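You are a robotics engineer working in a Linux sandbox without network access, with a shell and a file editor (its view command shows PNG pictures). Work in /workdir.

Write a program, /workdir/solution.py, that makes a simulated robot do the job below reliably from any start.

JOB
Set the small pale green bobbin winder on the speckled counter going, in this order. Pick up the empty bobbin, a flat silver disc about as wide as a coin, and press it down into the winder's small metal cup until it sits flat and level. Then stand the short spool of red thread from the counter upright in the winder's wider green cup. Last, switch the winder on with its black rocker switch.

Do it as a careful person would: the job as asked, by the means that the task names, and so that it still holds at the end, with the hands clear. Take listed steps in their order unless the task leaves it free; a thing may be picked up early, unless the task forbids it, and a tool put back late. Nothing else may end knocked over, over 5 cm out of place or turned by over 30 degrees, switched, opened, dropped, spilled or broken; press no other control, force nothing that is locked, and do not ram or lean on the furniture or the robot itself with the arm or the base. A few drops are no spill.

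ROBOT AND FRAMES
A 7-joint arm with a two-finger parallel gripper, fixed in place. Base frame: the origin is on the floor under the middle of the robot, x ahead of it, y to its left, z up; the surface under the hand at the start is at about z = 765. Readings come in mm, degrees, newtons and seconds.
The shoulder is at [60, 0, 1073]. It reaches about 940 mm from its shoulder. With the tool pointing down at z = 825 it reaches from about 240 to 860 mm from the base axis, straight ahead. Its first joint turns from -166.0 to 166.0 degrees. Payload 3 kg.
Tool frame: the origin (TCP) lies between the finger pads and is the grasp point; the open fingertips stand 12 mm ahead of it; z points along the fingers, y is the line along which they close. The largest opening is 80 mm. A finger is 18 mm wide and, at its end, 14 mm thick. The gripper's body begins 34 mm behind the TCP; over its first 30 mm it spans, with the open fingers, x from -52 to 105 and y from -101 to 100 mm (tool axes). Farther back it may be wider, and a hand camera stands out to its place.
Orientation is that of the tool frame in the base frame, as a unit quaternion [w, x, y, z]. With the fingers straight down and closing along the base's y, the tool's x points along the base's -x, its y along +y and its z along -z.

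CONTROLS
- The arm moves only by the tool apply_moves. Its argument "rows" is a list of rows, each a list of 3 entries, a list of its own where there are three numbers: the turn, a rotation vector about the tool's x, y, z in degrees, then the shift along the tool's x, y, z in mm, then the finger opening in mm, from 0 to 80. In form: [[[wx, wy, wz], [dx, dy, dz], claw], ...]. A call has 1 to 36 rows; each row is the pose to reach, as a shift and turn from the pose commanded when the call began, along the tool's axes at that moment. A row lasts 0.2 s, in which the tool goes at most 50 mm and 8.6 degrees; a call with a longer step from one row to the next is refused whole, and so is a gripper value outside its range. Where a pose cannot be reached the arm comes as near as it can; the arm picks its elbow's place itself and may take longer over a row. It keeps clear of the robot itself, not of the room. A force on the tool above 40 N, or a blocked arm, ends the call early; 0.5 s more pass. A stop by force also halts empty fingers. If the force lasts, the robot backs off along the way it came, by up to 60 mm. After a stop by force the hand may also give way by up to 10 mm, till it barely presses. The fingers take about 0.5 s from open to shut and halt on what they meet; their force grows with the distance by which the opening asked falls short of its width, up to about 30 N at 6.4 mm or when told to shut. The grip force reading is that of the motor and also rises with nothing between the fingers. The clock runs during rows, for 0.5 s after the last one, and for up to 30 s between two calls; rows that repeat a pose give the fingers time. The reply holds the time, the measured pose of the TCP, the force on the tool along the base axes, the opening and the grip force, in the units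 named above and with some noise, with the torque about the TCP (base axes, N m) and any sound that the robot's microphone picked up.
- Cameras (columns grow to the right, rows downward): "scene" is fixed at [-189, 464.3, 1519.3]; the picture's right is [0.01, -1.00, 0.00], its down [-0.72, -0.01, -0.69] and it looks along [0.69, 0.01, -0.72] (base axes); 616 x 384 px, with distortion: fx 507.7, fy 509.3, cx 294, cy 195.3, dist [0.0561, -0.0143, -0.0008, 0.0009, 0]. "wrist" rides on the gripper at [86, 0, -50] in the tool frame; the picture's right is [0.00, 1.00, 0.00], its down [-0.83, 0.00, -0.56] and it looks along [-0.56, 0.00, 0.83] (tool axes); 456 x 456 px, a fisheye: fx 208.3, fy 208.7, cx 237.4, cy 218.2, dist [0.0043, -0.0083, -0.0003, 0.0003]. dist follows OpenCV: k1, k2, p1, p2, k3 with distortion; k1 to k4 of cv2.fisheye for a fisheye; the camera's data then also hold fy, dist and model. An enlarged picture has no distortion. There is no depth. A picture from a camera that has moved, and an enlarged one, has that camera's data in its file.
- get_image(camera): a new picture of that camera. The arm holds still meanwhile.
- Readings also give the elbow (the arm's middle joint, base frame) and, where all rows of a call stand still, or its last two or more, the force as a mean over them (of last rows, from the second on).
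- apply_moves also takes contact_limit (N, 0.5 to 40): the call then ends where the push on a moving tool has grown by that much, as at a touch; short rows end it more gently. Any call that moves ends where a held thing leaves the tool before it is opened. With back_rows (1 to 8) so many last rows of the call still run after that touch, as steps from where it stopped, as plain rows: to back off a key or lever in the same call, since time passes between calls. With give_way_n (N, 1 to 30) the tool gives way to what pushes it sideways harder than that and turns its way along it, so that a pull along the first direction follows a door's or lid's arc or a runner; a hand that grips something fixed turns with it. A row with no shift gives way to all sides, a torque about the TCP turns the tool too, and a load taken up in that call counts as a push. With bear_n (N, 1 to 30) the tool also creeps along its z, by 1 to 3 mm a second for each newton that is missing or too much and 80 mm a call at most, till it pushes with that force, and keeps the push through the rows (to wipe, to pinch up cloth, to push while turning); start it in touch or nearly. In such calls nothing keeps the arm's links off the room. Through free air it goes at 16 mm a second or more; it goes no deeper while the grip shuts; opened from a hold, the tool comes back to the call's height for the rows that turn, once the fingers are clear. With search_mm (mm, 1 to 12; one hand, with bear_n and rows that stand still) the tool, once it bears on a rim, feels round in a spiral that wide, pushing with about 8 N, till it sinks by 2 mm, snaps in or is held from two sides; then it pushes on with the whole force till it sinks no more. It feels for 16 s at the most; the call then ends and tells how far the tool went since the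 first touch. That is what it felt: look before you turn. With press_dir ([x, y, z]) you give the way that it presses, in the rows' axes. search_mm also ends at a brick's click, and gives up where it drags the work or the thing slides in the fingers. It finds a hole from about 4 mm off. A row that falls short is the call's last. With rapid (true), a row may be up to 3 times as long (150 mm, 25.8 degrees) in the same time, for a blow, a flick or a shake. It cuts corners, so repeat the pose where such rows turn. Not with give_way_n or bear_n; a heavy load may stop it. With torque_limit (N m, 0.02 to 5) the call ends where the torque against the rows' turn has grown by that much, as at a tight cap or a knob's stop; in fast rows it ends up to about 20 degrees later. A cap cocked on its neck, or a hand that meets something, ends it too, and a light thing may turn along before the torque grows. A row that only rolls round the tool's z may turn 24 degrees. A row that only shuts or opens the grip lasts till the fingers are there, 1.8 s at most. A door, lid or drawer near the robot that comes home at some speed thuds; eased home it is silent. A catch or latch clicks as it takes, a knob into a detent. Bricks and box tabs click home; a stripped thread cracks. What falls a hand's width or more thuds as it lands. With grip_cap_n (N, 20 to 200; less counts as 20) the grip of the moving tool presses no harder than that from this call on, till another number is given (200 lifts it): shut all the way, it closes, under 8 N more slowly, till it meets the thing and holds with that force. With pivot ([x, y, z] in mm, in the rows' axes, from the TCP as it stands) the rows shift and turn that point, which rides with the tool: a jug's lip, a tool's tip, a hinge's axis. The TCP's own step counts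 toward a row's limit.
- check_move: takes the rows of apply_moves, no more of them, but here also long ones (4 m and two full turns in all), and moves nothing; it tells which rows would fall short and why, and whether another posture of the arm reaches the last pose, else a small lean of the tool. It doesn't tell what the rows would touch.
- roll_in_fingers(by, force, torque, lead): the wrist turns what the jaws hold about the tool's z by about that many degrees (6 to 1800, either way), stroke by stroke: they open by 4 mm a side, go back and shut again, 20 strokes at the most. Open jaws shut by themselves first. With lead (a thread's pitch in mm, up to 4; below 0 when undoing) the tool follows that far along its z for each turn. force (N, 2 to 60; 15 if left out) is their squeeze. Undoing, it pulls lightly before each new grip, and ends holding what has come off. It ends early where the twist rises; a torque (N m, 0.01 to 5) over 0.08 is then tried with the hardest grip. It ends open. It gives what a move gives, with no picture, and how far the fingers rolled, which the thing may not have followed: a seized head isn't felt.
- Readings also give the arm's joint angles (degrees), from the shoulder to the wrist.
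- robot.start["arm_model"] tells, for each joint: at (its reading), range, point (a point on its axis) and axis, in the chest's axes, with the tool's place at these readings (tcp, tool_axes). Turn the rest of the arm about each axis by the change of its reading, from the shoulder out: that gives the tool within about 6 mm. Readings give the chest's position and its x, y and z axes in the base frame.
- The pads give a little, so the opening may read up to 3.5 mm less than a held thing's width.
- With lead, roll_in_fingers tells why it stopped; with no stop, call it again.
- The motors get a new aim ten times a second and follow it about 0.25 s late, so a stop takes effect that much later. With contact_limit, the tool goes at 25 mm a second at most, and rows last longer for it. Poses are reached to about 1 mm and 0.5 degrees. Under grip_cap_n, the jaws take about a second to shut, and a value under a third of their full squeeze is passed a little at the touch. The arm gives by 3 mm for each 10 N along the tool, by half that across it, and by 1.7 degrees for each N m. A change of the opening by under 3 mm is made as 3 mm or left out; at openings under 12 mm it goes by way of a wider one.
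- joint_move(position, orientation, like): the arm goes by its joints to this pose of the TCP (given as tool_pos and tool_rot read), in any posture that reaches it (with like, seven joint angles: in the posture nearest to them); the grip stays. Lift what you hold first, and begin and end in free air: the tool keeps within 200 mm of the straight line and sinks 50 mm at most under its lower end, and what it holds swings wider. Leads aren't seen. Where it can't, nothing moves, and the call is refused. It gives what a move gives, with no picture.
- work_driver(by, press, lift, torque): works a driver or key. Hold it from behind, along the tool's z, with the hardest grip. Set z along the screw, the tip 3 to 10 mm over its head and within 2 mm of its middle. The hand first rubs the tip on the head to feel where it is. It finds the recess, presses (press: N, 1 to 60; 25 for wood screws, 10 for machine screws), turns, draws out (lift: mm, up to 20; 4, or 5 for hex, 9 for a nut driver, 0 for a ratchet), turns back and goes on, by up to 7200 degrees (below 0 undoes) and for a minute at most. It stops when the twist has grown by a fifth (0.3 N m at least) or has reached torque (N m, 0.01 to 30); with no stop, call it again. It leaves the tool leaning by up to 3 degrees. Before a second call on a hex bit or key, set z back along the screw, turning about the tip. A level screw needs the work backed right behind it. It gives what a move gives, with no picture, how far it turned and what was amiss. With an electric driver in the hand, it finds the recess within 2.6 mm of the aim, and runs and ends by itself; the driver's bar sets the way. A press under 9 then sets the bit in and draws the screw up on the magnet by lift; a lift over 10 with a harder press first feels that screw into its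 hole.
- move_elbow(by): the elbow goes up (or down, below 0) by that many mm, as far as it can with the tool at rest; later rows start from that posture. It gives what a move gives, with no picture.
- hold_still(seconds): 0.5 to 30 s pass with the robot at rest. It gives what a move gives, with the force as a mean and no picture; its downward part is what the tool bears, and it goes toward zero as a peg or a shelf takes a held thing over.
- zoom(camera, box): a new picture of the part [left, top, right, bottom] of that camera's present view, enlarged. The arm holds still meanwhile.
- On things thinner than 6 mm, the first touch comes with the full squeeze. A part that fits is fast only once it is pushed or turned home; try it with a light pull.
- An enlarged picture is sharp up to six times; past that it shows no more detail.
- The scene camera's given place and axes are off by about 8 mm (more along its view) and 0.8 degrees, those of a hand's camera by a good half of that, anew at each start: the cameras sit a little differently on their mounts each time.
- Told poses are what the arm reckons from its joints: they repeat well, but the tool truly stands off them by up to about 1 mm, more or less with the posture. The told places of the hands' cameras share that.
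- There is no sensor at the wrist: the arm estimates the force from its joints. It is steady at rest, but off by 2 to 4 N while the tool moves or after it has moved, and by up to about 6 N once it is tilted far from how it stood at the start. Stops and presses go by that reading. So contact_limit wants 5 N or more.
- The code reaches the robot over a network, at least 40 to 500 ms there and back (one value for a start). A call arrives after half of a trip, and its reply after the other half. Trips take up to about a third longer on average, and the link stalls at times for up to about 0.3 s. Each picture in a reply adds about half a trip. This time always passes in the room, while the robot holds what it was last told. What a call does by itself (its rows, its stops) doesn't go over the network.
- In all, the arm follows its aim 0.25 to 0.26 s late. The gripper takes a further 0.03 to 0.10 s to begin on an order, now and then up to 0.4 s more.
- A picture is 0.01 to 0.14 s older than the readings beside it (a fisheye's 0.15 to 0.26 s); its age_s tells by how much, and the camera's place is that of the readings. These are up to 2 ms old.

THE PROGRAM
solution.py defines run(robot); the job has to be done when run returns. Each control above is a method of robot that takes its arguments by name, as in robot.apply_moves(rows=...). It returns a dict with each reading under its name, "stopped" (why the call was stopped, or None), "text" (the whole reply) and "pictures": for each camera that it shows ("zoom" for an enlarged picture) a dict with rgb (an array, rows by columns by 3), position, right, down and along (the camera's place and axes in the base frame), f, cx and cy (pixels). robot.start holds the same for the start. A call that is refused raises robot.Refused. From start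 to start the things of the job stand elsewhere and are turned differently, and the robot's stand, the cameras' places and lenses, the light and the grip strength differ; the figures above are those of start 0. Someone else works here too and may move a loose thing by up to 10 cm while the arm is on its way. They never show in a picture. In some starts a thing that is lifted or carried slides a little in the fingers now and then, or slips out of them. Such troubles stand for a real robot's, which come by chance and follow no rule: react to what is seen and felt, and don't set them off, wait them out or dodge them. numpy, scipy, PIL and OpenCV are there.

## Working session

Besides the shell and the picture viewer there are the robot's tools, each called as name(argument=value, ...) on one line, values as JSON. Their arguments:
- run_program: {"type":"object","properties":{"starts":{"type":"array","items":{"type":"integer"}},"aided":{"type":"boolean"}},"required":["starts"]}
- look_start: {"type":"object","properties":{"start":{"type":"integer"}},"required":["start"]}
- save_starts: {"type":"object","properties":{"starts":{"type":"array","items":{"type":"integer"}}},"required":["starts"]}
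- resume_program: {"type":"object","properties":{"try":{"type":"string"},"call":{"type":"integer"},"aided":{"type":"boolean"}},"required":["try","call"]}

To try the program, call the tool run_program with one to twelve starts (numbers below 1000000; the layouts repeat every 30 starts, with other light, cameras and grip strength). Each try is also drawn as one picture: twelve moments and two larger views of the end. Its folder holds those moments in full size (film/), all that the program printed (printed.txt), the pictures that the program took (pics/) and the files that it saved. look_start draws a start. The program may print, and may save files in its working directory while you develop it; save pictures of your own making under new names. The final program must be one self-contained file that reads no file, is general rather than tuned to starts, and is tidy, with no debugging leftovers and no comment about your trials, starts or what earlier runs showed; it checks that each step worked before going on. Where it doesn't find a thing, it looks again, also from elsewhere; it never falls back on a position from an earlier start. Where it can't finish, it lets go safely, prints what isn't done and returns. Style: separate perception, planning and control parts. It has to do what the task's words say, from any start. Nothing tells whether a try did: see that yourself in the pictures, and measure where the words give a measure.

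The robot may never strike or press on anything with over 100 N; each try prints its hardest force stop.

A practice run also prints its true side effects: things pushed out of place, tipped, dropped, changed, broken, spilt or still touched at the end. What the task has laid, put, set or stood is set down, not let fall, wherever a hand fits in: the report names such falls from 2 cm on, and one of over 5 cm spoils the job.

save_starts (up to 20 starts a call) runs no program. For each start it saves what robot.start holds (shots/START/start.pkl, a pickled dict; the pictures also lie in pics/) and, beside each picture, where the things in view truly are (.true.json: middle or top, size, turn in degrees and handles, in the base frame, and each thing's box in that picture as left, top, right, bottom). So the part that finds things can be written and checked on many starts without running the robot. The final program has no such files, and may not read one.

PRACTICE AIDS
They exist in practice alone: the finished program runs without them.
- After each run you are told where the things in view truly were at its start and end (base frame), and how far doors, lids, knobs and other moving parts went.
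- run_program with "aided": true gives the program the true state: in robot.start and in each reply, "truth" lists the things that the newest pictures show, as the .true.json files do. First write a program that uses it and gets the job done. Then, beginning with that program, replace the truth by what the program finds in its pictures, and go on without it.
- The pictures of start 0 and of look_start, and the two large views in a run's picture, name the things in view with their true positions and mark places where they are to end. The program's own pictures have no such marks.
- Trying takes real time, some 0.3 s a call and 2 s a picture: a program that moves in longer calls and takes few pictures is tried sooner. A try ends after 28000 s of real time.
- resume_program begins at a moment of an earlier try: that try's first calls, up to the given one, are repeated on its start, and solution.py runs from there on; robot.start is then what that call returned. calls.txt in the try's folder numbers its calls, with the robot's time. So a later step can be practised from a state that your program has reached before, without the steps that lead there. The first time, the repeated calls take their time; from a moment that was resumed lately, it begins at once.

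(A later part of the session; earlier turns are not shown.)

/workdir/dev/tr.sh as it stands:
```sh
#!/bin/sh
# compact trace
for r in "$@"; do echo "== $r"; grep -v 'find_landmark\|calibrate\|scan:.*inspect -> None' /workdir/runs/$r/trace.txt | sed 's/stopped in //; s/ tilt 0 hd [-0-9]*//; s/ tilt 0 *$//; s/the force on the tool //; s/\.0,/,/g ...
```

```bash
cd /workdir && cat src/p4_control.py src/p5_task.py
```

```text
# ======================================================================================================
# Control
# ======================================================================================================

class Arm:
    """Turns hand poses into calls, and keeps track of the pose that the robot was last told."""
    ROW_TIME, ROW_TURN, MOST_ROWS = 0.2, 8.0, 34

    def __init__(self, robot):
        self.robot, self.reading = robot, robot.start
        self.opening = round(self.width)
        self.pose = Pose(self.position, self.joints[0] - self.joints[6] + 180.0)
        self.adopt_reading()

    @property
    def position(self):
        return np.array(self.reading["tool_pos"])

    @property
    def joints(self):
        return np.array(self.reading["joint angles"])

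    @property
    def width(self):
        return self.reading["gripper_width"]

    @property
    def measured(self):
        return self.position, Rotation.from_quat(np.roll(self.reading["tool_rot"], -1)).as_matrix()

    @property
    def measured_pose(self):
        p, axes = self.measured
        yaw = self.pose.yaw + wrap(heading(axes[:, 1]) + 90.0 - self.pose.yaw)
        return Pose(p, yaw, float(np.degrees(np.arctan2(axes[:, 2] @ level(yaw), -axes[2, 2]))))

    def holds(self, load):
        kind = load.kind
        sizes = (2 * kind.radius, kind.height, kind.diagonal) if load.askew else (2 * kind.radius,)
        return min(sizes) - 4.0 < self.width < max(sizes) + 2.5

    def adopt_reading(self):
        self.pose, self.aim_axes = self.measured_pose, self.measured[1]

    def rows(self, poses):
        return [[np.degrees(Rotation.from_matrix(self.aim_axes.T @ pose.axes).as_rotvec()).tolist(),
                 ((pose.p - self.pose.p) @ self.aim_axes).tolist(), float(self.opening)] for pose in poses]

    def can_follow(self, poses):
        return "short" not in self.robot.check_move(rows=self.rows(poses))["text"]

    def send(self, poses, **guards):
        """One call with a row for each pose. Tells whether it ran to its end."""
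        self.reading = self.robot.apply_moves(rows=self.rows(poses), **guards)
        stopped = self.reading["stopped"]
        if stopped:
            poses = sorted(steps_through([self.pose, *poses], 0.25, 0.25),
                           key=lambda pose: -np.linalg.norm(pose.p - self.position))
        self.pose, self.aim_axes = poses[-1], poses[-1].axes
        short = len(self.pose.steps_to(self.measured_pose, 5.0, 5.0)) > 1
        if short or (stopped and "row's line" not in stopped):
            self.adopt_reading()
        return not (stopped or short)

    def follow(self, path, speed=220.0, **guards):
        """Moves through the poses at that speed. Tells whether it got to the last."""
        fine = steps_through([self.pose, *path], 1.0, 0.4)
        rows, last = [], self.pose
        for pose, after in zip(fine, fine[1:]):
            if (np.linalg.norm(after.p - last.p) > speed * self.ROW_TIME
                    or np.hypot(after.yaw - last.yaw, after.pitch - last.pitch) > self.ROW_TURN):
                rows.append(pose)
                last = pose
        rows.append(fine[-1])
        while rows:
            count = next((k for k, pose in enumerate(rows)
                          if k >= self.MOST_ROWS or abs(pose.yaw - self.pose.yaw) > 150), len(rows))
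            chunk, rows = rows[:count], rows[count:]
            if not self.send(chunk if rows else chunk + chunk[-1:], **guards):
                return False
        return True

    def go_by_joints(self, pose, like):
        """Takes the pose in a posture like these joint angles. Tells whether the robot found a way."""
        orientation = np.roll(Rotation.from_matrix(pose.axes).as_quat(), 1).tolist()
        try:
            self.reading = self.robot.joint_move(position=pose.p.tolist(), orientation=orientation, like=list(like))
        except self.robot.Refused:
            return False
        self.pose = pose
        self.adopt_reading()
        return True

    def swing_elbow(self, joints):
        """Takes a posture near these joint angles, asking for more while it falls short. The hand keeps its pose."""
        before, pose = self.joints, self.measured_pose
        for part in (1.0, 1.5, 2.0, 2.6):
            if (self.joints - before) @ (joints - before) < 0.8 * (joints - before) @ (joints - before):
                self.go_by_joints(pose, before + part * (joints - before))

    def trim(self):
        """Makes up for what the hand stands beside its aim."""
        aim = self.pose.p
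        for _ in range(2):
            if apart(aim, self.position) > 0.5:
                self.send([self.pose.shifted(at_height(aim - self.position, 0.0))] * 2)

    def rise(self, by, speed=120.0):
        return self.follow([self.pose.shifted(UP * by)], speed)

    def touch_down(self, z, force):
        """Lowers the hand slowly until it pushes with about that force or has reached that height."""
        self.follow([replace(self.pose, p=at_height(self.pose.p, z))], 10.0, contact_limit=force)

    def grip(self, opening):
        self.opening = opening
        self.send([self.pose] * 3)


# ======================================================================================================
# The job
# ======================================================================================================

class Unfinished(Exception):
    """A step that could not be done, with the reason."""


class Job:
    """The steps of the job, each checked before the next."""
    # Places to look from, in the winder's frame: position, turn from facing the winder's back, pitch.
    HIGH_VIEWS = (((20, -270, 345), -180, 10), ((20, -250, 345), -90, 0), ((20, -210, 345), 0, 20))
    TOP_VIEW = ((22, -68, 150), 0, 20)
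    LOW_VIEWS = (((20, -200, 170), -70, 10), TOP_VIEW)
    SEARCH_VIEWS = (((20, -300, 270), 0, 20), ((20, -200, 250), -170, 10), ((60, -170, 220), -80, 20),
                    ((30, -10, 170), 0, 20), ((-20, -260, 200), -130, 20))
    FRONT_VIEW = ((10, -210, 150), 0, 30)
    HUB = (35, -190, 210)
    CARRY_SPEED, MOST_ROUNDS = 100.0, 14
    ORDER = (BOBBIN, SPOOL)

    def __init__(self, robot):
        self.arm = Arm(robot)
        self.eyes = Eyes(robot, self.arm)
        self.world = World(Frame(self.arm.position))
        self.planner = Planner(self.arm, ArmModel(robot.start), self.world)
        self.held, self.grasps, self.sightings = None, [], iter(())

    # ---- getting about

    def travel(self, goal):
        if len(self.arm.pose.steps_to(goal, 3.0, 1.0)) == 1:
            return True
        route = self.planner.route(goal)
        return route is not None and self.arm.follow(route)

    def get_round_mast(self):
        """Where the mast of the robot's stand bars the arm's way to the front, takes it there the other way round."""
        arm, high_at = self.arm, self.planner.high_at
        bearing = heading(arm.position - self.planner.model.shoulder)
        side = np.sign(bearing)
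        if abs(bearing) < 90 or arm.can_follow([replace(arm.pose, p=at_height(high_at(side * 60).p, arm.position[2]))]):
            return
        for back in np.arange(abs(bearing) + 10, 225, 20):
            arm.follow([high_at(side * back)])
            for front in -side * np.arange(0, 80, 15):
                if back > 165 and arm.go_by_joints(high_at(front), (front, -20, 0, 125, 0, 75, 60)):
                    arm.follow([high_at(0)])
                    return
        raise Unfinished("the arm cannot get past the mast of its stand")

    def go_look(self, place, turned, pitch):
        p = self.world.winder.to_base(place)
        return self.travel(Pose(p, self.planner.facing_winder(p, turned), pitch))

    def with_good_elbow(self, make_plan):
        """A plan for the empty hand. Where there is none or only a cramped one, the elbow is first swung aside."""
        plan, p = make_plan(self.planner), self.world.winder.to_base(self.HUB)
        hub = Pose(p, self.planner.facing_winder(p, -60), 10)
        for cramped in (30.0, np.inf, np.inf):
            if plan is not None and plan.cost < cramped:
                break
            joints = self.planner.elbow_swing(hub, make_plan, np.inf if plan is None else plan.cost - 12.0)
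            if joints is None:
                break
            if self.travel(hub):
                self.arm.swing_elbow(joints)
            plan = make_plan(self.planner)
        return plan

    def carry(self, route):
        return self.arm.follow(route, self.CARRY_SPEED) and self.arm.holds(self.held)

    # ---- finding things

    def spot_winder(self):
        """The winder's frame to a few cm: from the fixed camera, else from the hand, turned in a half circle."""
        winder = self.eyes.rough_winder("scene") or self.eyes.rough_winder("wrist")
        for bearing in (0, 30, 60, -30, -60):
            if winder is None:
                self.arm.follow([Pose(at_height(level(bearing) * 430, COUNTER_Z + 345), 180.0 + bearing, 10.0)])
                winder = self.eyes.rough_winder("wrist") or self.eyes.rough_winder("scene")
        if winder is None:
            raise Unfinished("the winder is not in sight")
        return winder

    def survey(self):
        """Finds the winder and what stands around it, and calibrates the hand's camera on the way."""
        world, eyes = self.world, self.eyes
        self.arm.rise(max(0.0, COUNTER_Z + 345 - self.arm.position[2]))
        self.get_round_mast()
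        world.winder = self.spot_winder()
        pictures = []
        for views in (self.HIGH_VIEWS, self.LOW_VIEWS):
            for view in views:
                if self.go_look(*view):
                    pictures.append(eyes.picture())
                    winder, score = find_winder(eyes.view(pictures[-1]))
                    world.winder = winder if score > 1.2 else world.winder
            eyes.mount = calibrate(pictures, world.winder)
            if eyes.mount is None:
                raise Unfinished("the hand's camera could not be calibrated")
            self.note_appliances(pictures)
        self.measure_winder()
        self.note_appliances(pictures)
        for picture in pictures:
            self.note_spools(eyes.view(picture))

    def note_appliances(self, pictures):
        views, near = [self.eyes.view(picture) for picture in pictures[2::-1]], self.world.winder.origin

        def first_seen(*mark):
            places = (find_landmark(view, *mark, near) for view in views)
            return next((place for place in places if place is not None), None)

        self.world.place_appliances(handwheel=first_seen(PINK, 220, (1500, 16000)),
                                    button=first_seen(ORANGE, 95, (180, 700)))

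    def note_spools(self, view):
        for spool in self.eyes.standing_spools(view, self.world):
            known = self.world.things.get(spool.kind)
            if known is None or apart(known.centre, spool.centre) > 12:
                self.world.things[spool.kind] = spool

    def measure_winder(self):
        for place in (self.TOP_VIEW[0], (25, -110, 140), (0, -60, 170)):
            winder = self.eyes.exact_winder() if self.go_look(place, 0, 20) else None
            if winder is not None:
                self.world.winder = winder
                return
        raise Unfinished("the winder's cups are not in sight")

    def look_into_cup(self, kind):
        """The thing if it is in or on its cup, seen from above."""
        place = self.world.winder.to_base(kind.cup.at(kind.cup.floor + kind.height / 2))
        return self.eyes.inspect(kind, place, self.world, 22) if self.go_look(*self.TOP_VIEW) else None

    def looks_for(self, kind, let_go_at=None):
        """Yields what each look shows of the thing: at its cup, all over the counter, then close by. Twice over."""
        middle, cup = self.world.winder.to_base([(20, -180, 0), kind.cup.at(kind.cup.rim)])
        for _ in range(2):
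            seen = self.look_into_cup(kind)
            yield seen if kind is SPOOL else seen and self.examine(seen.centre)
            if kind is BOBBIN and let_go_at is not None:
                yield self.examine(let_go_at)
            for view in self.SEARCH_VIEWS:
                if self.go_look(*view):
                    yield self.eyes.scan(kind, self.world, middle, 300)
            if kind is BOBBIN:
                yield from map(self.examine, [*self.eyes.take_hints(self.world), cup])

    def begin_search(self, kind, let_go_at=None):
        self.eyes.scanned.clear()
        self.sightings = filter(None, self.looks_for(kind, let_go_at))

    def examine(self, place):
        """Looks for the bobbin at a place from close by and from several sides, which tell how it rests."""
        p, views = at_height(place, max(place[2] + 85, COUNTER_Z + 100)), []
        for turned in (-10, -70, -130, -190):
            if self.travel(Pose(p, self.planner.facing_winder(p, turned))):
                views.append(self.eyes.close_up(place, 38))
        return self.eyes.bobbin_from_sides(views, place, self.world)

    def look_again(self, kind, near):
        """Renews what is known of the thing: at that place, else around it. Forgets it if it isn't there."""
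        thing = self.eyes.inspect(kind, near, self.world) or self.eyes.scan(kind, self.world, near, 125)
        self.world.note(kind, thing)
        return thing

    # ---- handling things

    def load(self, kind):
        """Takes the thing up anew from wherever it is, until the hand has put it home and it is seen to stand there."""
        world = self.world
        self.begin_search(kind)
        for _ in range(self.MOST_ROUNDS):
            thing = world.things.get(kind)
            if thing is None or world.bobbin_at_cup(thing):  # One view can't tell the bobbin from its cup's floor.
                thing = next(self.sightings, None)
            if thing is None:
                raise Unfinished(f"the {kind.name} is nowhere in sight where the hand can take it")
            world.note(kind, thing)
            if self.pick_up(thing):
                # How a thing taken askew, or a bobbin from the cup, sits in the fingers isn't known well enough.
                went_home = not (self.held.askew or world.bobbin_at_cup(thing)) and self.insert()
                if not went_home and self.arm.holds(self.held):
                    self.set_down()
                self.let_go()
                if went_home and world.seats(world.things.get(kind)):
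                    return
        raise Unfinished(f"the {kind.name} did not get into its cup")

    def pick_up(self, thing):
        arm, kind = self.arm, thing.kind
        plan = self.with_good_elbow(lambda planner: planner.grasp(thing, self.grasps))
        if plan is None:
            self.world.note(kind, None)
            return False
        self.grasps.append(plan.pose)
        arm.opening = plan.opening
        if not arm.follow(plan.route):
            return False
        self.note_spools(self.eyes.look())
        tumbled = kind is BOBBIN and thing.tilt > 0  # It has just been examined; one view would tell less.
        seen = thing if tumbled else self.look_again(kind, thing.centre)
        if seen is None or np.linalg.norm(seen.centre - thing.centre) > 7 or seen.axis @ thing.axis < 0.99:
            return False
        grasp = plan.pose.shifted(seen.centre - thing.centre)
        arm.follow([grasp.shifted(plan.way_out * 35), grasp], 60.0, contact_limit=8)
        if abs(arm.position[2] - grasp.p[2]) < 4:
            arm.grip(0)
        self.held = seen.met_from(grasp.yaw).seen_from(arm.measured_pose)
        lifted = arm.pose.shifted(plan.way_out * self.planner.OVER_COUNTER / plan.way_out[2])
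        if arm.opening == 0 and arm.holds(self.held) and self.carry([lifted]):
            self.world.note(kind, None)
            return True
        self.let_go()
        return False

    def check_load(self):
        """Looks at the load. Tells whether it still sits in the fingers much as it did."""
        before, now = self.held, self.eyes.load(self.held)
        self.held = now or before
        return now is not None and np.linalg.norm(now.foot - before.foot) < 4.5 and now.axis @ before.axis > 0.996

    def insert(self):
        """Carries the load to its cup and presses it home. Tells whether it went all the way down and lies level."""
        arm, world, kind, cup = self.arm, self.world, self.held.kind, self.held.kind.cup
        depth = cup.rim - cup.floor
        self.check_load()
        for _ in range(5):
            plan = self.planner.insertion(self.held)
            if plan is None or not self.carry(plan.route):
                return False
            winder = self.eyes.winder_at(world.winder, cup)
            if winder is None:
                self.measure_winder()
                continue
            world.winder = winder
            if not self.check_load():
                continue
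            seat = self.planner.seat(self.held, plan.pose.yaw, plan.pose.pitch)
            if not self.carry([seat.shifted(UP * (depth + self.planner.OVER_RIM))]):
                return False
            if not self.check_load():
                continue
            seat = self.planner.seat(self.held, plan.pose.yaw, plan.pose.pitch)
            if not self.carry([seat.shifted(UP * (depth + 10)), seat.shifted(UP * (depth + 4))]):
                return False
            arm.trim()
            arm.touch_down(seat.p[2] - 5, 8)
            if not arm.holds(self.held):
                return False
            if arm.position[2] - seat.p[2] < 0.6 * depth:
                arm.grip(kind.opening)
                return kind is SPOOL or self.eyes.bobbin_is_level(world.winder)
            if not self.carry([seat.shifted(UP * (depth + self.planner.OVER_RIM))]) or kind is BOBBIN:
                return False
            self.check_load()
        return False

    def set_down(self):
        """Puts the load on a free part of the counter, from where it can be taken with a better grip."""
        for _ in range(3):
            plan = self.planner.set_down(self.held)
            if plan is None or not self.carry(plan.route) or self.held.askew or self.check_load():
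                break
        self.lower_load()

    def lower_load(self):
        if self.arm.holds(self.held):
            foot = min(self.held.carried_by(self.arm.pose).surface(), key=lambda point: point[2])
            clear = max(0.0, foot[2] - self.world.support(foot) - 20)
            self.arm.follow([self.arm.pose.shifted(-UP * clear)], 25.0, contact_limit=6)
            self.arm.touch_down(self.arm.pose.p[2] - (foot[2] - clear - COUNTER_Z) - 5, 6)

    def let_go(self):
        """Opens the fingers, rises clear and looks where the thing is now."""
        thing, self.held = self.held.carried_by(self.arm.pose), None
        self.arm.grip(self.arm.opening or max(thing.kind.opening, self.arm.width + 12))
        self.arm.follow([self.planner.retreat(58)], 120.0)
        self.world.note(thing.kind, thing)
        support = self.world.support(thing.centre)
        expected = at_height(thing.centre, min(thing.centre[2], support + thing.kind.height / 2))
        self.begin_search(thing.kind, expected)
        self.look_again(thing.kind, expected)

    def count_seated(self):
        """How many of the things, taken in the job's order, are seen to stand in their cups."""
        for count, kind in enumerate(self.ORDER):
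            self.world.note(kind, self.look_into_cup(kind))
            if not self.world.seats(self.world.things.get(kind)):
                return count
        return len(self.ORDER)

    def switch_on(self):
        arm = self.arm
        arm.grip(0)
        for force in (10, 18, 30):
            plan = self.with_good_elbow(Planner.switch_press)
            if plan is not None and arm.follow([*plan.route, plan.pose.shifted(UP * 5)]):
                arm.touch_down(plan.pose.p[2] - 4 - force / 2.5, force)
                arm.rise(35)
            if self.go_look(*self.FRONT_VIEW) and self.eyes.lamp(self.world.winder):
                return
        raise Unfinished("the winder's lamp did not light")

    def withdraw(self):
        """Sets down what is still in the hand and takes the hand clear."""
        if self.held is not None:
            self.set_down()
            self.let_go()
        self.go_look(*self.SEARCH_VIEWS[0])


def run(robot):
    job = Job(robot)
    to_do = ["seat the bobbin in the metal cup", "stand the red spool in the green cup", "switch the winder on"]
    done = 0
    try:
        job.survey()
        for _ in range(3):
            for kind in job.ORDER[done:]:
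                job.load(kind)
                done += 1
            done = job.count_seated()
            if done == len(job.ORDER):
                break
        else:
            raise Unfinished(f"the {job.ORDER[done].name} does not stay in its cup")
        job.switch_on()
        print("Done: the bobbin and the spool are in their cups and the winder runs.")
    except (Unfinished, robot.Refused) as reason:
        job.withdraw()
        print(f"Stopped because {reason}. Not done: {'; '.join(to_do[done:])}.")
```

```bash
cd /workdir && cat src/p3_planning.py src/p3b_planner.py
```

```text
# ======================================================================================================
# Planning
# ======================================================================================================

class Solid:
    """An upright box in a frame, widened all round by a radius."""

    def __init__(self, frame, xs, ys, zs, radius=0.0):
        self.frame, self.radius = frame, radius
        self.low, self.high = np.array([xs, ys, zs], float).T

    def beside_and_height(self, points):
        local = self.frame.to_local(points)
        x, y = (np.maximum(self.low[k] - local[..., k], local[..., k] - self.high[k]) for k in (0, 1))
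        beside = np.hypot(np.maximum(x, 0), np.maximum(y, 0)) + np.minimum(np.maximum(x, y), 0)
        return beside - self.radius, local[..., 2]

    def distance(self, points):
        beside, z = self.beside_and_height(points)
        over = np.maximum(self.low[2] - z, z - self.high[2])
        return np.hypot(np.maximum(beside, 0), np.maximum(over, 0)) + np.minimum(np.maximum(beside, over), 0)

    def lift_to_clear(self, points, reach):
        """How far each point has to rise to be out of that reach of the solid."""
        beside, z = self.beside_and_height(points)
        over = np.sqrt(np.maximum(reach ** 2 - np.maximum(beside, 0) ** 2, 0))
        return np.where((beside < reach) & (z > self.low[2] - over), np.maximum(self.high[2] + over - z, 0), 0)


class World:
    """What has been seen so far: the winder's frame, the appliances beside it and the loose things."""
    TALLEST = 320.0
    MAST = Solid(Frame((-165.0, 185.0)), (0, 0), (0, 0), (0, 900), 25)

    def __init__(self, winder):
        self.winder, self.things, self.appliances = winder, {}, None

    def note(self, kind, thing):
        """Keeps where a thing is; with None, forgets it."""
        self.things.pop(kind, None)
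        if thing is not None:
            self.things[kind] = thing

    def place_appliances(self, handwheel, button):
        """The sewing machine is known by its handwheel, the laminator by its button; both stand along the counter."""
        self.appliances = []
        if handwheel is not None:
            at = Frame(handwheel, self.winder.yaw)
            self.appliances += [
                Solid(at, (-412, -7), (-116, 140), (0, 74)), Solid(at, (-412, -14), (-66, 65), (0, 285)),
                Solid(at, (-14, 13), (-39, 39), (182, 258)), Solid(at, (-104, -50), (-89, -65), (123, 177)),
                Solid(at, (-122, -122), (10, 10), (0, 328), 25)]
        if button is not None:
            at = Frame(button, self.winder.yaw)
            self.appliances += [Solid(at, (-22, 298), (-69, 51), (0, 97)), Solid(at, (13, 263), (-269, 251), (0, 34))]

    def solids(self, *without):
        """Everything to keep off. Until the appliances are placed, so is all space in which they might stand.

        The mast of the robot's stand counts only from then on, since the arm may begin right beside it.
        """
        at, wide = self.winder, (-2000, 2000)
        groups = {
            "counter": [Solid(at, wide, wide, (-500, self.TALLEST if self.appliances is None else 0))],
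            "wall": [Solid(at, wide, (185, 900), (0, 900)), Solid(at, (270, 2000), (80, 900), (360, 900))],
            "appliances": [] if self.appliances is None else [*self.appliances, self.MAST],
            "winder": [Solid(at, (-57, 57), (-37, 37), (0, WINDER_TOP), 8), Solid(at, (-7, 7), (-37, -13), (0, 54)),
                       Solid(at, (0, 0), (30, 30), (0, 58), 3),
                       *(Solid(at, (cup.x,) * 2, (cup.y,) * 2, (0, cup.rim), cup.outer)
                         for cup in (METAL_CUP, GREEN_CUP))],
            "cord": [Solid(at, (0, 0), (45, 90), (0, 24), 5),
                     Solid(Frame(at.to_base((2, 90, 0)), at.yaw + 68), (0, 110), (0, 0), (0, 18), 5)]}
        for kind, thing in self.things.items():
            along, top = kind.height / 2 * np.hypot(*thing.axis[:2]), thing.surface()[:, 2].max() - COUNTER_Z
            frame = Frame(thing.centre, heading(thing.axis))
            groups[kind] = [Solid(frame, (-along, along), (0, 0), (0, top), kind.radius)]
        return [solid for name, group in groups.items() if name not in without for solid in group]

    def at_cup(self, cup, points, reach=22.0):
        return np.linalg.norm(self.winder.to_local(points)[..., :2] - (cup.x, cup.y), axis=-1) < reach

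    def bobbin_at_cup(self, thing):
        return thing.kind is BOBBIN and self.at_cup(METAL_CUP, thing.centre)

    def support(self, points):
        """The height at which a small thing comes to rest under each point."""
        on_winder = np.all(abs(self.winder.to_local(points)[..., :2]) < WINDER_HALF, axis=-1)
        return COUNTER_Z + np.select([self.at_cup(METAL_CUP, points, 3.5), self.at_cup(METAL_CUP, points), on_winder],
                                     [METAL_CUP.floor, (METAL_CUP.floor + METAL_CUP.rim) / 2, WINDER_TOP], 0.0)

    def ground_near(self, place, reach):
        """Points within reach of a place on which a small thing may rest."""
        points = place + lattice(around(reach, 1.5), around(reach, 1.5), (0,))
        return np.column_stack([points[:, :2], self.support(points)])

    def in_work_area(self, points, from_front=0.0):
        x, y = np.moveaxis(self.winder.to_local(points)[..., :2], -1, 0)
        free = (abs(x) < 400) & (from_front - 440 < y) & (y < 130)
        for solid in self.appliances or []:
            if solid.low[2] == 0:
                free &= solid.beside_and_height(points)[0] > 0
        return free

    def in_sight(self, point, view):
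        """Whether the view looks down on that point, with nothing known in between that would hide a bobbin."""
        line, solids = np.linspace(point, view.eye, 80), self.solids(BOBBIN, "counter", "wall", "cord")
        return unit(view.eye - point)[2] > 0.27 and all(solid.distance(line).min() > -4 for solid in solids)

    def seats(self, thing):
        """Whether there is a thing and it stands in its cup."""
        if thing is None:
            return False
        kind, cup = thing.kind, thing.kind.cup
        off = self.winder.to_local(thing.foot) - cup.at(cup.floor)
        return thing.tilt < 8 and np.hypot(*off[:2]) < cup.inner - kind.radius + 1.3 and abs(off[2]) < 3.5


def box_balls(xs, ys, zs, spacing=15.0):
    """Points (balls of no radius) all over the surface of a box."""
    ticks = [np.linspace(a, b, int(np.ceil(abs(b - a) / spacing)) + 1) for a, b in (xs, ys, zs)]
    grid = np.array(list(itertools.product(*ticks)))
    outer = np.any([np.isin(grid[:, k], (t[0], t[-1])) for k, t in enumerate(ticks)], axis=0)
    return np.column_stack([grid[outer], np.zeros(outer.sum())])


HAND_BALLS = np.vstack([
    box_balls((-22, 22), (-101, 101), (-34, -60)), box_balls((-32, 32), (-102, 102), (-62, -104), 22),
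    box_balls((-53, -32), (-22, 22), (-48, -96)), box_balls((74, 107), (-15, 15), (-42, -80)),
    [[x, 0, z, 9] for x, z in ((35, -100), (50, -92), (65, -82))],
    [[0, y, -128, 28] for y in (-45, -70)], [[0, y, -115, 12] for y in (55, 75, 92)],
    [[0, 0, z, 48] for z in (-130, -160, -190, -220, -245)]])


def finger_balls(opening):
    """The fingers, and the space between them through which they close."""
    half = opening / 2
    fingers = [box_balls(xs, (side * half, side * (half + thick)), zs, 9)
               for side in (-1, 1) for xs, thick, zs in (((-9, 9), 14, (-6, 12)), ((-11, 11), 26, (-34, -14)))]
    return np.vstack([*fingers, box_balls((-9, 9), (-half, half), (0, 0), 9)])


def tip_drop(pitch):
    """How far the lowest edge of the fingertips hangs under the TCP."""
    return FINGERTIP * np.cos(np.radians(pitch)) + 9.0 * abs(np.sin(np.radians(pitch)))


def riding(balls, poses):
    """Where balls that ride on the tool are at each pose."""
    return np.array([pose.p + balls[:, :3] @ pose.axes.T for pose in poses])


def gap(balls, poses, solids):
    """For each pose, the least distance from the balls on the tool to the solids."""
    points = riding(balls, poses)
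    return np.min([(solid.distance(points) - balls[:, 3]).min(axis=1) for solid in solids], axis=0)


class ArmModel:
    """Predicts the arm's posture along a route, assuming that the joints move as little as they can."""
    FOREARM = np.array([  # across the wrist, along the forearm, radius
        (0, 0, 56), (45, 0, 54), (80, 0, 54), (90, -50, 42), (85, -95, 42), (70, -140, 44), (35, -185, 54),
        (0, -225, 58), (0, -290, 58)], float)
    LEAST_ELBOW_BEND = 48.0

    def __init__(self, start):
        model, chest = start["arm_model"], np.array(start["chest position"])
        self.at, self.limits = np.array(model["at"]), np.array(model["range"])
        self.points, self.joint_axes = np.array(model["point"]) + chest, unit(np.array(model["axis"]))
        self.tcp, self.tool_axes = np.array(model["tcp"]) + chest, np.array(model["tool_axes"]).T
        self.shoulder = self.points[1]
        self.limits[3, 0] = self.LEAST_ELBOW_BEND

    def forward(self, joints):
        rotation, shift, points, axes = np.eye(3), np.zeros(3), [], []
        for point, axis, angle in zip(self.points, self.joint_axes, joints - self.at):
            points.append(rotation @ point + shift)
            axes.append(rotation @ axis)
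            step = turn(axis * angle)
            shift, rotation = shift + rotation @ (point - step @ point), rotation @ step
        return rotation @ self.tcp + shift, rotation @ self.tool_axes, np.array(points), np.array(axes)

    @staticmethod
    def jacobian(tcp, points, axes):
        return np.vstack([np.cross(axes, tcp - points).T / 1000, axes.T])

    def swung(self, joints, pose, third):
        """The posture for the same pose with the elbow swung round until the third joint has that angle."""
        for _ in range(60):
            tcp, _, points, axes = self.forward(joints)
            idle = np.linalg.svd(self.jacobian(tcp, points, axes))[2][-1]
            step = np.clip((third - joints[2]) / (idle[2] + 1e-9), -4.0, 4.0)
            joints = self.follow(joints + idle * step, [pose])[0]
        return joints

    def follow(self, joints, poses):
        """Returns the last joints, the forearm's balls all along, and the least room to a joint's limit."""
        balls, room = [], np.inf
        for pose in poses:
            target = pose.axes
            for _ in range(2):
                tcp, tool, points, axes = self.forward(joints)
                jacobian = self.jacobian(tcp, points, axes)
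                error = np.r_[(pose.p - tcp) / 1000, cv2.Rodrigues(target @ tool.T)[0].ravel()]
                step = jacobian.T @ np.linalg.solve(jacobian @ jacobian.T + 1e-4 * np.eye(6), error)
                joints = joints + np.degrees(step)
            centres = points[5] + self.FOREARM[:, :2] @ axes[[5, 4]]
            balls.append(np.column_stack([centres, self.FOREARM[:, 2]]))
            slack = np.minimum(joints - self.limits[:, 0], self.limits[:, 1] - joints).min()
            room = min(room, slack if np.linalg.norm(error[:3]) < 0.01 else -90.0)
        return joints, np.array(balls), room


@dataclass(frozen=True, eq=False)
class Plan:
    """A working pose, the direction from which the hand enters it, and the route to where that begins."""
    pose: Pose
    way_out: np.ndarray
    route: list
    opening: float
    cost: float


@dataclass(frozen=True, eq=False)
class Stance:
    """How the arm might stand, to plan from there."""
    pose: Pose
    joints: np.ndarray
    width: float


class Planner:
    """Chooses hand poses and routes that keep the hand, its load and the forearm off the things around.

    A load is a Thing in the tool's frame.
    """
    WIDE_GAP, SAFE_GAP, LEAST_GAP = 25.0, 12.0, 4.0
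    HOVER, STAND_OFF, OVER_RIM, OVER_COUNTER = 52.0, 62.0, 16.0, 20.0
    EASY_PITCH, PITCHES_AT_CUP = 20.0, (-12.0, 45.0)

    def __init__(self, arm, model, world):
        self.arm, self.model, self.world = arm, model, world

    def yaws_at(self, p, through=None, step=10.0):
        """Headings of the hand that the last joint allows at a place, spaced so that the given one is among them."""
        facing = 180.0 + heading(p - self.model.shoulder)
        yaws = (self.world.winder.yaw if through is None else through) + np.arange(-720.0, 721.0, step)
        return yaws[(facing - 115 < yaws) & (yaws < facing + 215)]

    def facing_winder(self, p, turned=0.0):
        """The heading that has the camera toward the back of the winder."""
        return self.yaws_at(p)[-1] - 60 + wrap(self.world.winder.yaw + 90 - self.yaws_at(p)[-1] + 60) + turned

    def high_at(self, bearing):
        """A pose at that bearing from the shoulder, well over all that stands on the counter."""
        return Pose(at_height(self.model.shoulder + level(bearing) * 450, COUNTER_Z + 435), 120.0 + bearing)

    def suits_cup(self, pitch):
        return self.PITCHES_AT_CUP[0] <= pitch <= self.PITCHES_AT_CUP[1]

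    def crowding(self, clear):
        return max(0.0, self.WIDE_GAP - clear) + 3 * max(0.0, self.SAFE_GAP - clear)

    def strain(self, joints, poses, clear):
        """The cost of the arm's postures and of the gaps along the poses (None if it won't do), and the last joints."""
        end, forearm, room = self.model.follow(joints, poses)
        for solid in self.world.solids():
            clear = min(clear, (solid.distance(forearm[..., :3]) - forearm[..., 3]).min())
        if room < 2.0 or clear < self.LEAST_GAP:
            return None, end
        twisted_elbow, straight_wrist = max(0.0, abs(end[2]) - 45.0), max(0.0, 18.0 - end[5])
        return self.crowding(clear) + 1.5 * max(0.0, 12.0 - room) + 0.6 * (twisted_elbow + straight_wrist), end

    def detours(self, start, goal):
        yield []
        middle = start.towards(goal, 0.5)
        for side in (70, -70):
            yield [middle.shifted(level(heading(goal.p - start.p) + 90) * side)]
        for spot in ((30, -230), (40, -130), (-40, -300)):
            hub = at_height(self.world.winder.to_base((*spot, 0)), max(start.p[2], goal.p[2]))
            yield [replace(middle, p=hub)]
            yield [replace(start, p=hub), replace(goal, p=hub)]

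    def routes(self, goal, opening, load=None):
        """Yields (cost, poses, last joints) for ways to the goal that rise over what is in between, but no higher."""
        start, balls = self.arm.pose, np.vstack([HAND_BALLS, finger_balls(opening)])
        solids, margin = self.world.solids(), self.WIDE_GAP
        if load is not None:
            balls = np.vstack([balls, np.pad(load.surface(), ((0, 0), (0, 1)))])
            solids, margin = self.world.solids(load.kind), self.OVER_RIM
        at_ends = [gap(balls, [start, goal], [solid]).min() for solid in solids]
        if gap(balls, [goal], solids)[0] < 0:
            return
        for vias in self.detours(start, goal):
            line = [start] + steps_through([start, *vias, goal], 16.0, 7.0)
            if load is not None:
                line = [replace(pose, p=at_height(pose.p, min(start.p[2], goal.p[2]))) for pose in line]
            points, lifts, index = riding(balls, line), np.zeros(len(line)), np.arange(len(line))
            lifts[[0, -1]] = start.p[2] - line[0].p[2], goal.p[2] - line[-1].p[2]
            for _ in range(2):
                lifts += np.max([solid.lift_to_clear(points + UP * lifts[:, None, None],
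                                                     balls[:, 3] + np.clip(end - 1.0, 1.0, margin)).max(axis=1)
                                 for solid, end in zip(solids, at_ends)], axis=0)
                lifts = (lifts - 12.0 * np.maximum(abs(index[:, None] - index) - 1, 0)).max(axis=1)
            path = [start, *(pose.shifted(UP * lift) for pose, lift in zip(line, lifts)), goal]
            steps = steps_through(path, 25.0, 10.0)
            clear = min(gap(balls, steps, [solid]).min() + max(0.0, margin - end)
                        for solid, end in zip(solids, at_ends))
            cost, joints = self.strain(self.arm.joints, steps, clear + self.WIDE_GAP - margin)
            if cost is not None and clear > margin - 8.0:
                length = sum(np.linalg.norm(b.p - a.p) for a, b in zip(path, path[1:]))
                cost += 0.04 * (length - np.linalg.norm(goal.p - start.p))
                cost += (0.02 if load is None else 0.2) * lifts.mean()
                yield cost, path[1:], joints
                if cost < 8.0:
                    return

    def route(self, goal, load=None):
        """The best way to the goal with the fingers as they are, or None."""
        return min(self.routes(goal, self.arm.width, load), key=lambda found: found[0], default=(0, None))[1]

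    @staticmethod
    def way_out(pose, slanting):
        return -pose.axes[:, 2] if slanting else UP

    def retreat(self, by):
        """The pose that far straight up or, where something hangs over the hand, back along the fingers."""
        pose, solids = self.arm.pose, self.world.solids(BOBBIN, SPOOL)

        def room(end):
            return min(self.SAFE_GAP, gap(HAND_BALLS, [pose.towards(end, 0.5), end], solids).min())

        return max((pose.shifted(by * self.way_out(pose, slanting)) for slanting in (False, True)), key=room)

    def choose(self, options, opening, rise, back=0.0, slanting=False, touches=(), load=None, routed=True):
        """The best of (cost, working pose) options. Each is entered from that rise above and that far behind it.

        Where it is slanting, the rise runs along the fingers.
        """
        ignored = [name for name in touches if isinstance(name, Kind)] + ([load.kind] if load else [])

        def station(pose, up, away):
            return pose.shifted(self.way_out(pose, slanting) * up * rise - level(pose.yaw) * away * back)

        gaps = np.full(len(options), np.inf)
        for up, away in ((0, 0), (0.5, 0), (1, 0), (1, 0.5), (1, 1))[:5 if back else 3]:
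            free = np.flatnonzero(gaps >= self.LEAST_GAP)
            if not len(free):
                return None
            poses = [station(options[k][1], up, away) for k in free]
            hand = gap(HAND_BALLS, poses, self.world.solids(*ignored))
            fingers = gap(finger_balls(opening), poses, self.world.solids(*ignored, *touches))
            gaps[free] = np.min([gaps[free], hand, fingers + 4.0], axis=0)
        queue = [(cost + self.crowding(clear), k, 0, None) for k, ((cost, _), clear) in enumerate(zip(options, gaps))
                 if clear >= self.LEAST_GAP]
        heapq.heapify(queue)
        routings = 0
        while queue:
            cost, k, stage, route = heapq.heappop(queue)
            pose = options[k][1]
            way_in = [station(pose, 1, 1), station(pose, 1, 0), pose]
            if stage == (2 if routed else 1):
                return Plan(pose, self.way_out(pose, slanting), route, opening, cost + 10)
            if stage == 0:
                near = self.model.follow(self.arm.joints, self.arm.pose.steps_to(way_in[0], 60.0, 20.0))[0]
                found = [(0.0, None, near)]
            else:
                routings += 1
                found = self.routes(way_in[0], opening, load) if routings <= 12 else []
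            for effort, route, joints in sorted(found, key=lambda way: way[0]):
                strain = self.strain(joints, steps_through(way_in, 25.0, 10.0), gaps[k])[0]
                if strain is not None:
                    heapq.heappush(queue, (options[k][0] + strain + 0.2 * effort - 10 * stage, k, stage + 1, route))
                    break
        return None

    def elbow_swing(self, hub, make_plan, cost):
        """Joint angles at the hub with the elbow swung aside so that make_plan gets under that cost; or None."""
        joints, best = self.model.follow(self.arm.joints, self.arm.pose.steps_to(hub, 25.0, 10.0))[0], None
        for third in (25.0, 45.0, 0.0, -30.0):
            swung = self.model.swung(joints, hub, third)
            plan = make_plan(Planner(Stance(hub, swung, self.arm.width), self.model, self.world))
            if plan is not None and plan.cost < cost:
                cost, best = plan.cost - 5.0, swung
        return best

    def grasp_styles(self, thing):
        """Yields (grips, opening, offsets ahead and up, slants), for ever less room round the thing."""
        kind, on_end = thing.kind, abs(thing.axis[2]) > 0.978
        grips, centred = self.grips_on_end if on_end else self.grips_on_side, np.zeros((1, 3))
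        shifted = lattice((-5, 0, 5), (0,), np.unique((0, round(0.15 * kind.height * abs(thing.axis[2])))))
        yield grips(thing, 10), 2 * kind.radius + 22, centred, (False,)
        for offsets in (centred, shifted):
            yield grips(thing, 5), 2 * kind.radius + 12, offsets, (False, True)
        for offsets in () if on_end else (centred, shifted):
            yield self.grips_askew(thing), kind.diagonal + 10, offsets, (False, True)

    def grasp(self, thing, tried=()):
        """A grasp on the thing, best unlike the poses that were tried on it before."""
        def repeats(pose):
            return sum(len(pose.steps_to(other, 7.0, 15.0)) == 1 for other in tried if apart(pose.p, other.p) < 7.0)

        for grips, opening, offsets, slants in self.grasp_styles(thing):
            options = [(cost + abs(offset[0]) + 8 * (offset[2] > 0), pose.shifted(turn(UP * pose.yaw) @ offset))
                       for cost, pose in grips for offset in offsets]
            options = [(cost + 12 * repeats(pose), pose) for cost, pose in options]
            plans = [self.choose(options, opening, self.HOVER, slanting=slanting, touches=(thing.kind, "counter"))
                     for slanting in slants]
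            if any(plans):
                return min(filter(None, plans), key=lambda plan: plan.cost)
        return None

    def grips_on_end(self, thing, step):
        """Grips on a thing that stands. One that stands on its head is taken so that it can be laid over."""
        options, wanted = [], self.EASY_PITCH if thing.axis[2] > 0 else 50.0
        pitches = range(-10, 41, 10) if step == 10 else range(-35, 66, 5)
        for yaw, pitch in itertools.product(self.yaws_at(thing.centre, step=step), pitches):
            z = thing.lowest + thing.kind.free_foot + tip_drop(pitch)
            tcp = at_height(thing.centre + level(yaw) * 0.075 * pitch, z)
            cost = 1.1 * abs(pitch - wanted) + 0.05 * abs(yaw - self.facing_winder(tcp, -30))
            options.append((cost + 30 * (not self.suits_cup(pitch)), Pose(tcp, yaw, pitch)))
        return options

    def grips_on_side(self, thing, step, only_righting=False):
        """Grips on a thing that lies or leans, best such that the hand can then pitch it upright."""
        kind, options = thing.kind, []
        yaws = self.yaws_at(thing.centre, heading(thing.axis), 180.0)
        for yaw, pitch in itertools.product(yaws, range(-10, 51, step)):
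            lean = thing.met_from(yaw).lean(yaw)
            left = abs(pitch - lean - np.clip(pitch - lean, -30.0, 45.0))
            tcp = thing.centre + thing.axis * (10.0 if kind is SPOOL and left < kind.safe_lean else 0.0)
            pose = Pose(at_height(tcp, max(tcp[2], thing.lowest + 3.0 + tip_drop(pitch))), yaw, pitch)
            if left < kind.safe_lean:
                options.append((0.5 * left, pose))
            elif not only_righting and (kind is SPOOL or pitch < 25):
                options.append((80 + abs(pitch - 10), pose))
        return options

    def grips_askew(self, thing):
        """Grips from any heading on a thing that lies or leans. They serve to bring it out into the open."""
        options, along = [], heading(thing.axis)
        for yaw, pitch in itertools.product(self.yaws_at(thing.centre, step=5.0), range(-30, 51, 10)):
            z = max(thing.centre[2], thing.lowest + 3.0 + tip_drop(pitch))
            cost = 0.2 * abs((yaw - along + 45) % 90 - 45) + 0.3 * abs(pitch - 10)
            options.append((cost, Pose(at_height(thing.centre, z), yaw, pitch)))
        return options

    def seat(self, load, yaw, pitch):
        """The pose at which the load's foot is on the floor of its cup."""
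        cup, pose = load.kind.cup, Pose(np.zeros(3), yaw, pitch)
        return pose.shifted(self.world.winder.to_base(cup.at(cup.floor)) - load.carried_by(pose).foot)

    def insertion(self, load):
        cup, pitch = load.kind.cup, -load.carried_by(Pose(np.zeros(3), 0.0)).lean(0.0)
        if not self.suits_cup(pitch):
            return None
        place = self.world.winder.to_base(cup.at(cup.floor))
        options = [(0.15 * abs(yaw - self.facing_winder(place)), self.seat(load, yaw, pitch))
                   for yaw in self.yaws_at(place)]
        return self.choose(options, load.kind.opening, cup.rim - cup.floor + self.OVER_RIM, self.STAND_OFF,
                           touches=("winder",), load=load)

    def set_down(self, load):
        """A free place on the counter: upright if the hand can do that, else lying so that the next grasp can."""
        kind, pitches = load.kind, np.arange(-35.0, 46.0, 5.0)
        tilts = np.array([load.carried_by(Pose(np.zeros(3), 0.0, pitch)).tilt for pitch in pitches])
        stands = tilts.min() < kind.safe_lean
        off = tilts if stands else abs(tilts - 90) + 0.01 * abs(pitches - self.arm.pose.pitch)
        choices = [(off[k], pitches[k]) for k in np.argsort(off)[:5] if not stands or off[k] < kind.safe_lean]
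        spots = self.world.winder.to_base(lattice(range(-80, 140, 35), range(-330, -110, 35), (10,)))
        room = np.min([solid.distance(spots) for solid in self.world.solids(kind, "counter")], axis=0)
        for k in np.argsort(0.15 * np.linalg.norm(spots - self.arm.pose.p, axis=1) - np.minimum(room, 90))[:8]:
            options = []
            for yaw in self.yaws_at(spots[k], step=20.0):
                if stands or self.can_be_righted(load.carried_by(Pose(spots[k], yaw, choices[0][1]))):
                    for cost, pitch in choices:
                        lowest = min(load.carried_by(Pose(np.zeros(3), yaw, pitch)).lowest, -tip_drop(pitch))
                        options.append((cost + 0.05 * abs(yaw - self.arm.pose.yaw),
                                        Pose(at_height(spots[k], COUNTER_Z - lowest), yaw, pitch)))
            plan = self.choose(options, kind.opening, self.OVER_COUNTER, touches=("counter",), load=load)
            if plan is not None:
                return plan
        return None

    def can_be_righted(self, thing):
        """Whether, once it lies on the counter with its present heading, a grip can stand it up."""
        lying = Thing(thing.kind, at_height(thing.centre, COUNTER_Z + thing.kind.radius), level(heading(thing.axis)))
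        return self.choose(self.grips_on_side(lying, 10, only_righting=True), 2 * thing.kind.radius + 22, self.HOVER,
                           touches=(thing.kind, "counter"), routed=False) is not None

    def switch_press(self):
        """A pose with the shut fingertips' lowest edge on the rocker's "I" end."""
        place = self.world.winder.to_base(ROCKER_ON_END)
        options = [(cost + 0.15 * abs(yaw - self.facing_winder(place)),
                    Pose(place + UP * tip_drop(pitch) + level(yaw) * (4.3 if pitch == 20 else 1.8), yaw, pitch))
                   for yaw in self.yaws_at(place) for cost, pitch in ((0, 20), (10, 30))]
        return self.choose(options, 0.0, 25.0, touches=("winder",))
```

```bash
cd /workdir && sh dev/tr.sh 048_start86 | tail -12; sh dev/tr.sh 048_start83 | tail -50; tail -25 runs/048_start85/calls.txt | cut -c1-200
```

```text
365.8 #259 stop: row 13: changed by as much as [-35.7, 10.8, 73.6] w 25.8 []
365.8 #259 touch dz 0.7 xy err [-0.2 -0.1] joints [ 25. 58. 43. 88. -57. 34. -154.]
367.5 #260 load:spool.insert -> True 
370.7 #263 let_go.inspect -> red spool [-33.7, 10.1, 64] TRUE [-34.1, 10.7, 64]
373.0 #265 look_into_cup:bobbin.inspect -> bobbin [39.2, 4.8, 51.9] TRUE [38, 5, 52]
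373.0 #266 look_into_cup:spool.inspect -> red spool [-34, 10, 64] TRUE [-34.1, 10.7, 64]
373.0 #266 .count_seated -> 2 
376.1 GRIP w 0.0
376.1 #267 switch_on.switch_press -> plan [0.9, -28.2, 66.4] cost 2 yaw 450 pitch 20 top 150 
380.0 #269 stop: row 6: changed by as much as [0.9, -28.2, 66] w 0.0 []
380.0 #269 touch dz 2.6 xy err [ 0. -0.] joints [ 25. 48. 36. 100. -61. 30. -127.]
383.6 #272 switch_on.lamp -> True 
== 048_start83
 1.0 #3 survey.rough_winder -> frame [-1.1, -27.4, 0] -3.0 
 16.9 #15 survey.exact_winder -> frame [0.5, -1.9, 0] -0.1 
 16.9 SCENARIO nudge
 29.6 PUT
 30.8 #23 look_into_cup:bobbin.inspect -> None 
 33.2 #34 scan:bobbin.inspect -> bobbin [32.6, -152.7, 5.9] TRUE [33.1, -149.9, 6]
 33.2 #34 load:bobbin.scan -> bobbin [32.6, -152.7, 5.9] TRUE [33.1, -149.9, 6]
 33.2 grasp -> plan [33.3, -151.4, 19.6] cost 0 yaw 420 pitch 20 top 270
 38.5 #37 pick_up.inspect -> bobbin [32.8, -152.4, 5.9] TRUE [33.1, -149.9, 6]
 44.3 #41 insert.load -> load[-5.7, 0.4, 12.9] lean -2.8 at [33.4, -152.5, 26] TRUE [33.8, -150.6, 26]
 44.3 #41 insert.insertion -> plan [38.1, 3.4, 65.9] cost 1 yaw 450 pitch 23 top 86 
 46.9 #43 insert.winder_at -> frame [0.5, 0.1, 0] -0.1 
 46.9 #44 insert.load -> load[-5.7, -0.4, 12.8] lean 2.5 at [38.5, -58.8, 72.3] TRUE [38, -57.2, 72] tilt 3 
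 49.0 #46 insert.load -> load[-5.9, -0.4, 12.6] lean 2.8 at [38.5, 4.4, 72.3] TRUE [38.7, 5.7, 72] tilt 3 
 52.5 #48 stop: row 8: changed by as much as [38.1, 5.9, 66] w 18.2 []
 52.5 #48 touch dz 0.2 xy err [-0.2 1. ] joints [ 37. 58. 27. 78. -48. 32. -139.]
 53.9 #50 bobbin_is_level.bobbin_in_cup -> bobbin [38.7, 5.5, 52.6] tilt 4 hd 132 TRUE [38, 6.4, 52]
 53.9 #50 insert.bobbin_is_level -> True 
 53.9 #50 load:bobbin.insert -> True 
 56.7 #53 let_go.inspect -> bobbin [38.1, 4.8, 51.9] TRUE [38, 6.4, 52]
 56.7 grasp -> plan [98.2, -383.5, 31] cost 0 yaw 410 pitch 20 top 124
 60.1 #56 pick_up.inspect -> red spool [97.1, -383.4, 21] TRUE [98.1, -381.8, 21]
 66.0 #60 insert.load -> load[-4.8, 0.4, 8] lean 0.4 at [96.7, -383.3, 40.9] TRUE [98.1, -381.8, 41]
 66.0 #60 insert.insertion -> plan [-35.5, 11.8, 73.1] cost 4 yaw 470 pitch 20 top 104 
 71.2 #62 insert.winder_at -> frame [0.8, -1.3, 0] -0.1 
 71.2 #63 insert.load -> load[-4.4, -0.4, 8] lean 0.2 at [-14.5, -47.5, 95.4] TRUE [-14.3, -45.9, 95]
 73.1 #65 insert.load -> load[-4.5, -0.2, 8.1] lean 0.2 at [-34.1, 9.7, 95] TRUE [-34.8, 11.4, 95]
 79.4 #69 stop: row 13: changed by as much as [-35, 10.1, 73.9] w 28.0 []
 79.4 #69 touch dz 0.7 xy err [-0. 1.1] joints [ 38. 65. 37. 68. -47. 40. -161.]
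 80.7 #70 load:spool.insert -> True 
 83.2 #73 let_go.inspect -> red spool [-34.4, 8.1, 64] TRUE [-34.8, 9.9, 64]
 84.8 #75 look_into_cup:bobbin.inspect -> bobbin [38.6, 5, 51.9] TRUE [38, 6.4, 52]
 84.8 #76 look_into_cup:spool.inspect -> red spool [-35.3, 8.7, 64] TRUE [-34.8, 9.9, 64]
 84.8 #76 .count_seated -> 2 
 86.6 #77 switch_on.switch_press -> plan [0.7, -30, 66.4] cost 1 yaw 450 pitch 20 top 150 
 89.5 #79 stop: row 5: passed its limit at 40 [0, -29.3, 65.7] w 0.0 ['heard: click']
 89.5 #79 touch dz 2.3 xy err [0. 0.] joints [ 38. 55. 30. 84. -51. 34. -133.]
 92.5 #82 switch_on.lamp -> True 
204 204.1 s apply_moves
205 205.1 s apply_moves
206 205.1 s zoom
207 210.1 s apply_moves
208 212.5 s apply_moves
209 212.5 s zoom
210 212.7 s zoom
211 214.3 s apply_moves
212 214.4 s zoom
213 215.5 s apply_moves
214 216.4 s apply_moves
215 219.6 s apply_moves
216 220.9 s apply_moves
217 222.1 s apply_moves
218 223.4 s apply_moves
219 223.5 s zoom
220 225.0 s apply_moves
221 225.1 s zoom
222 225.3 s zoom
223 226.8 s apply_moves
224 228.2 s apply_moves
225 230.2 s apply_moves
226 231.3 s apply_moves
227 233.1 s apply_moves
228 233.2 s zoom
```

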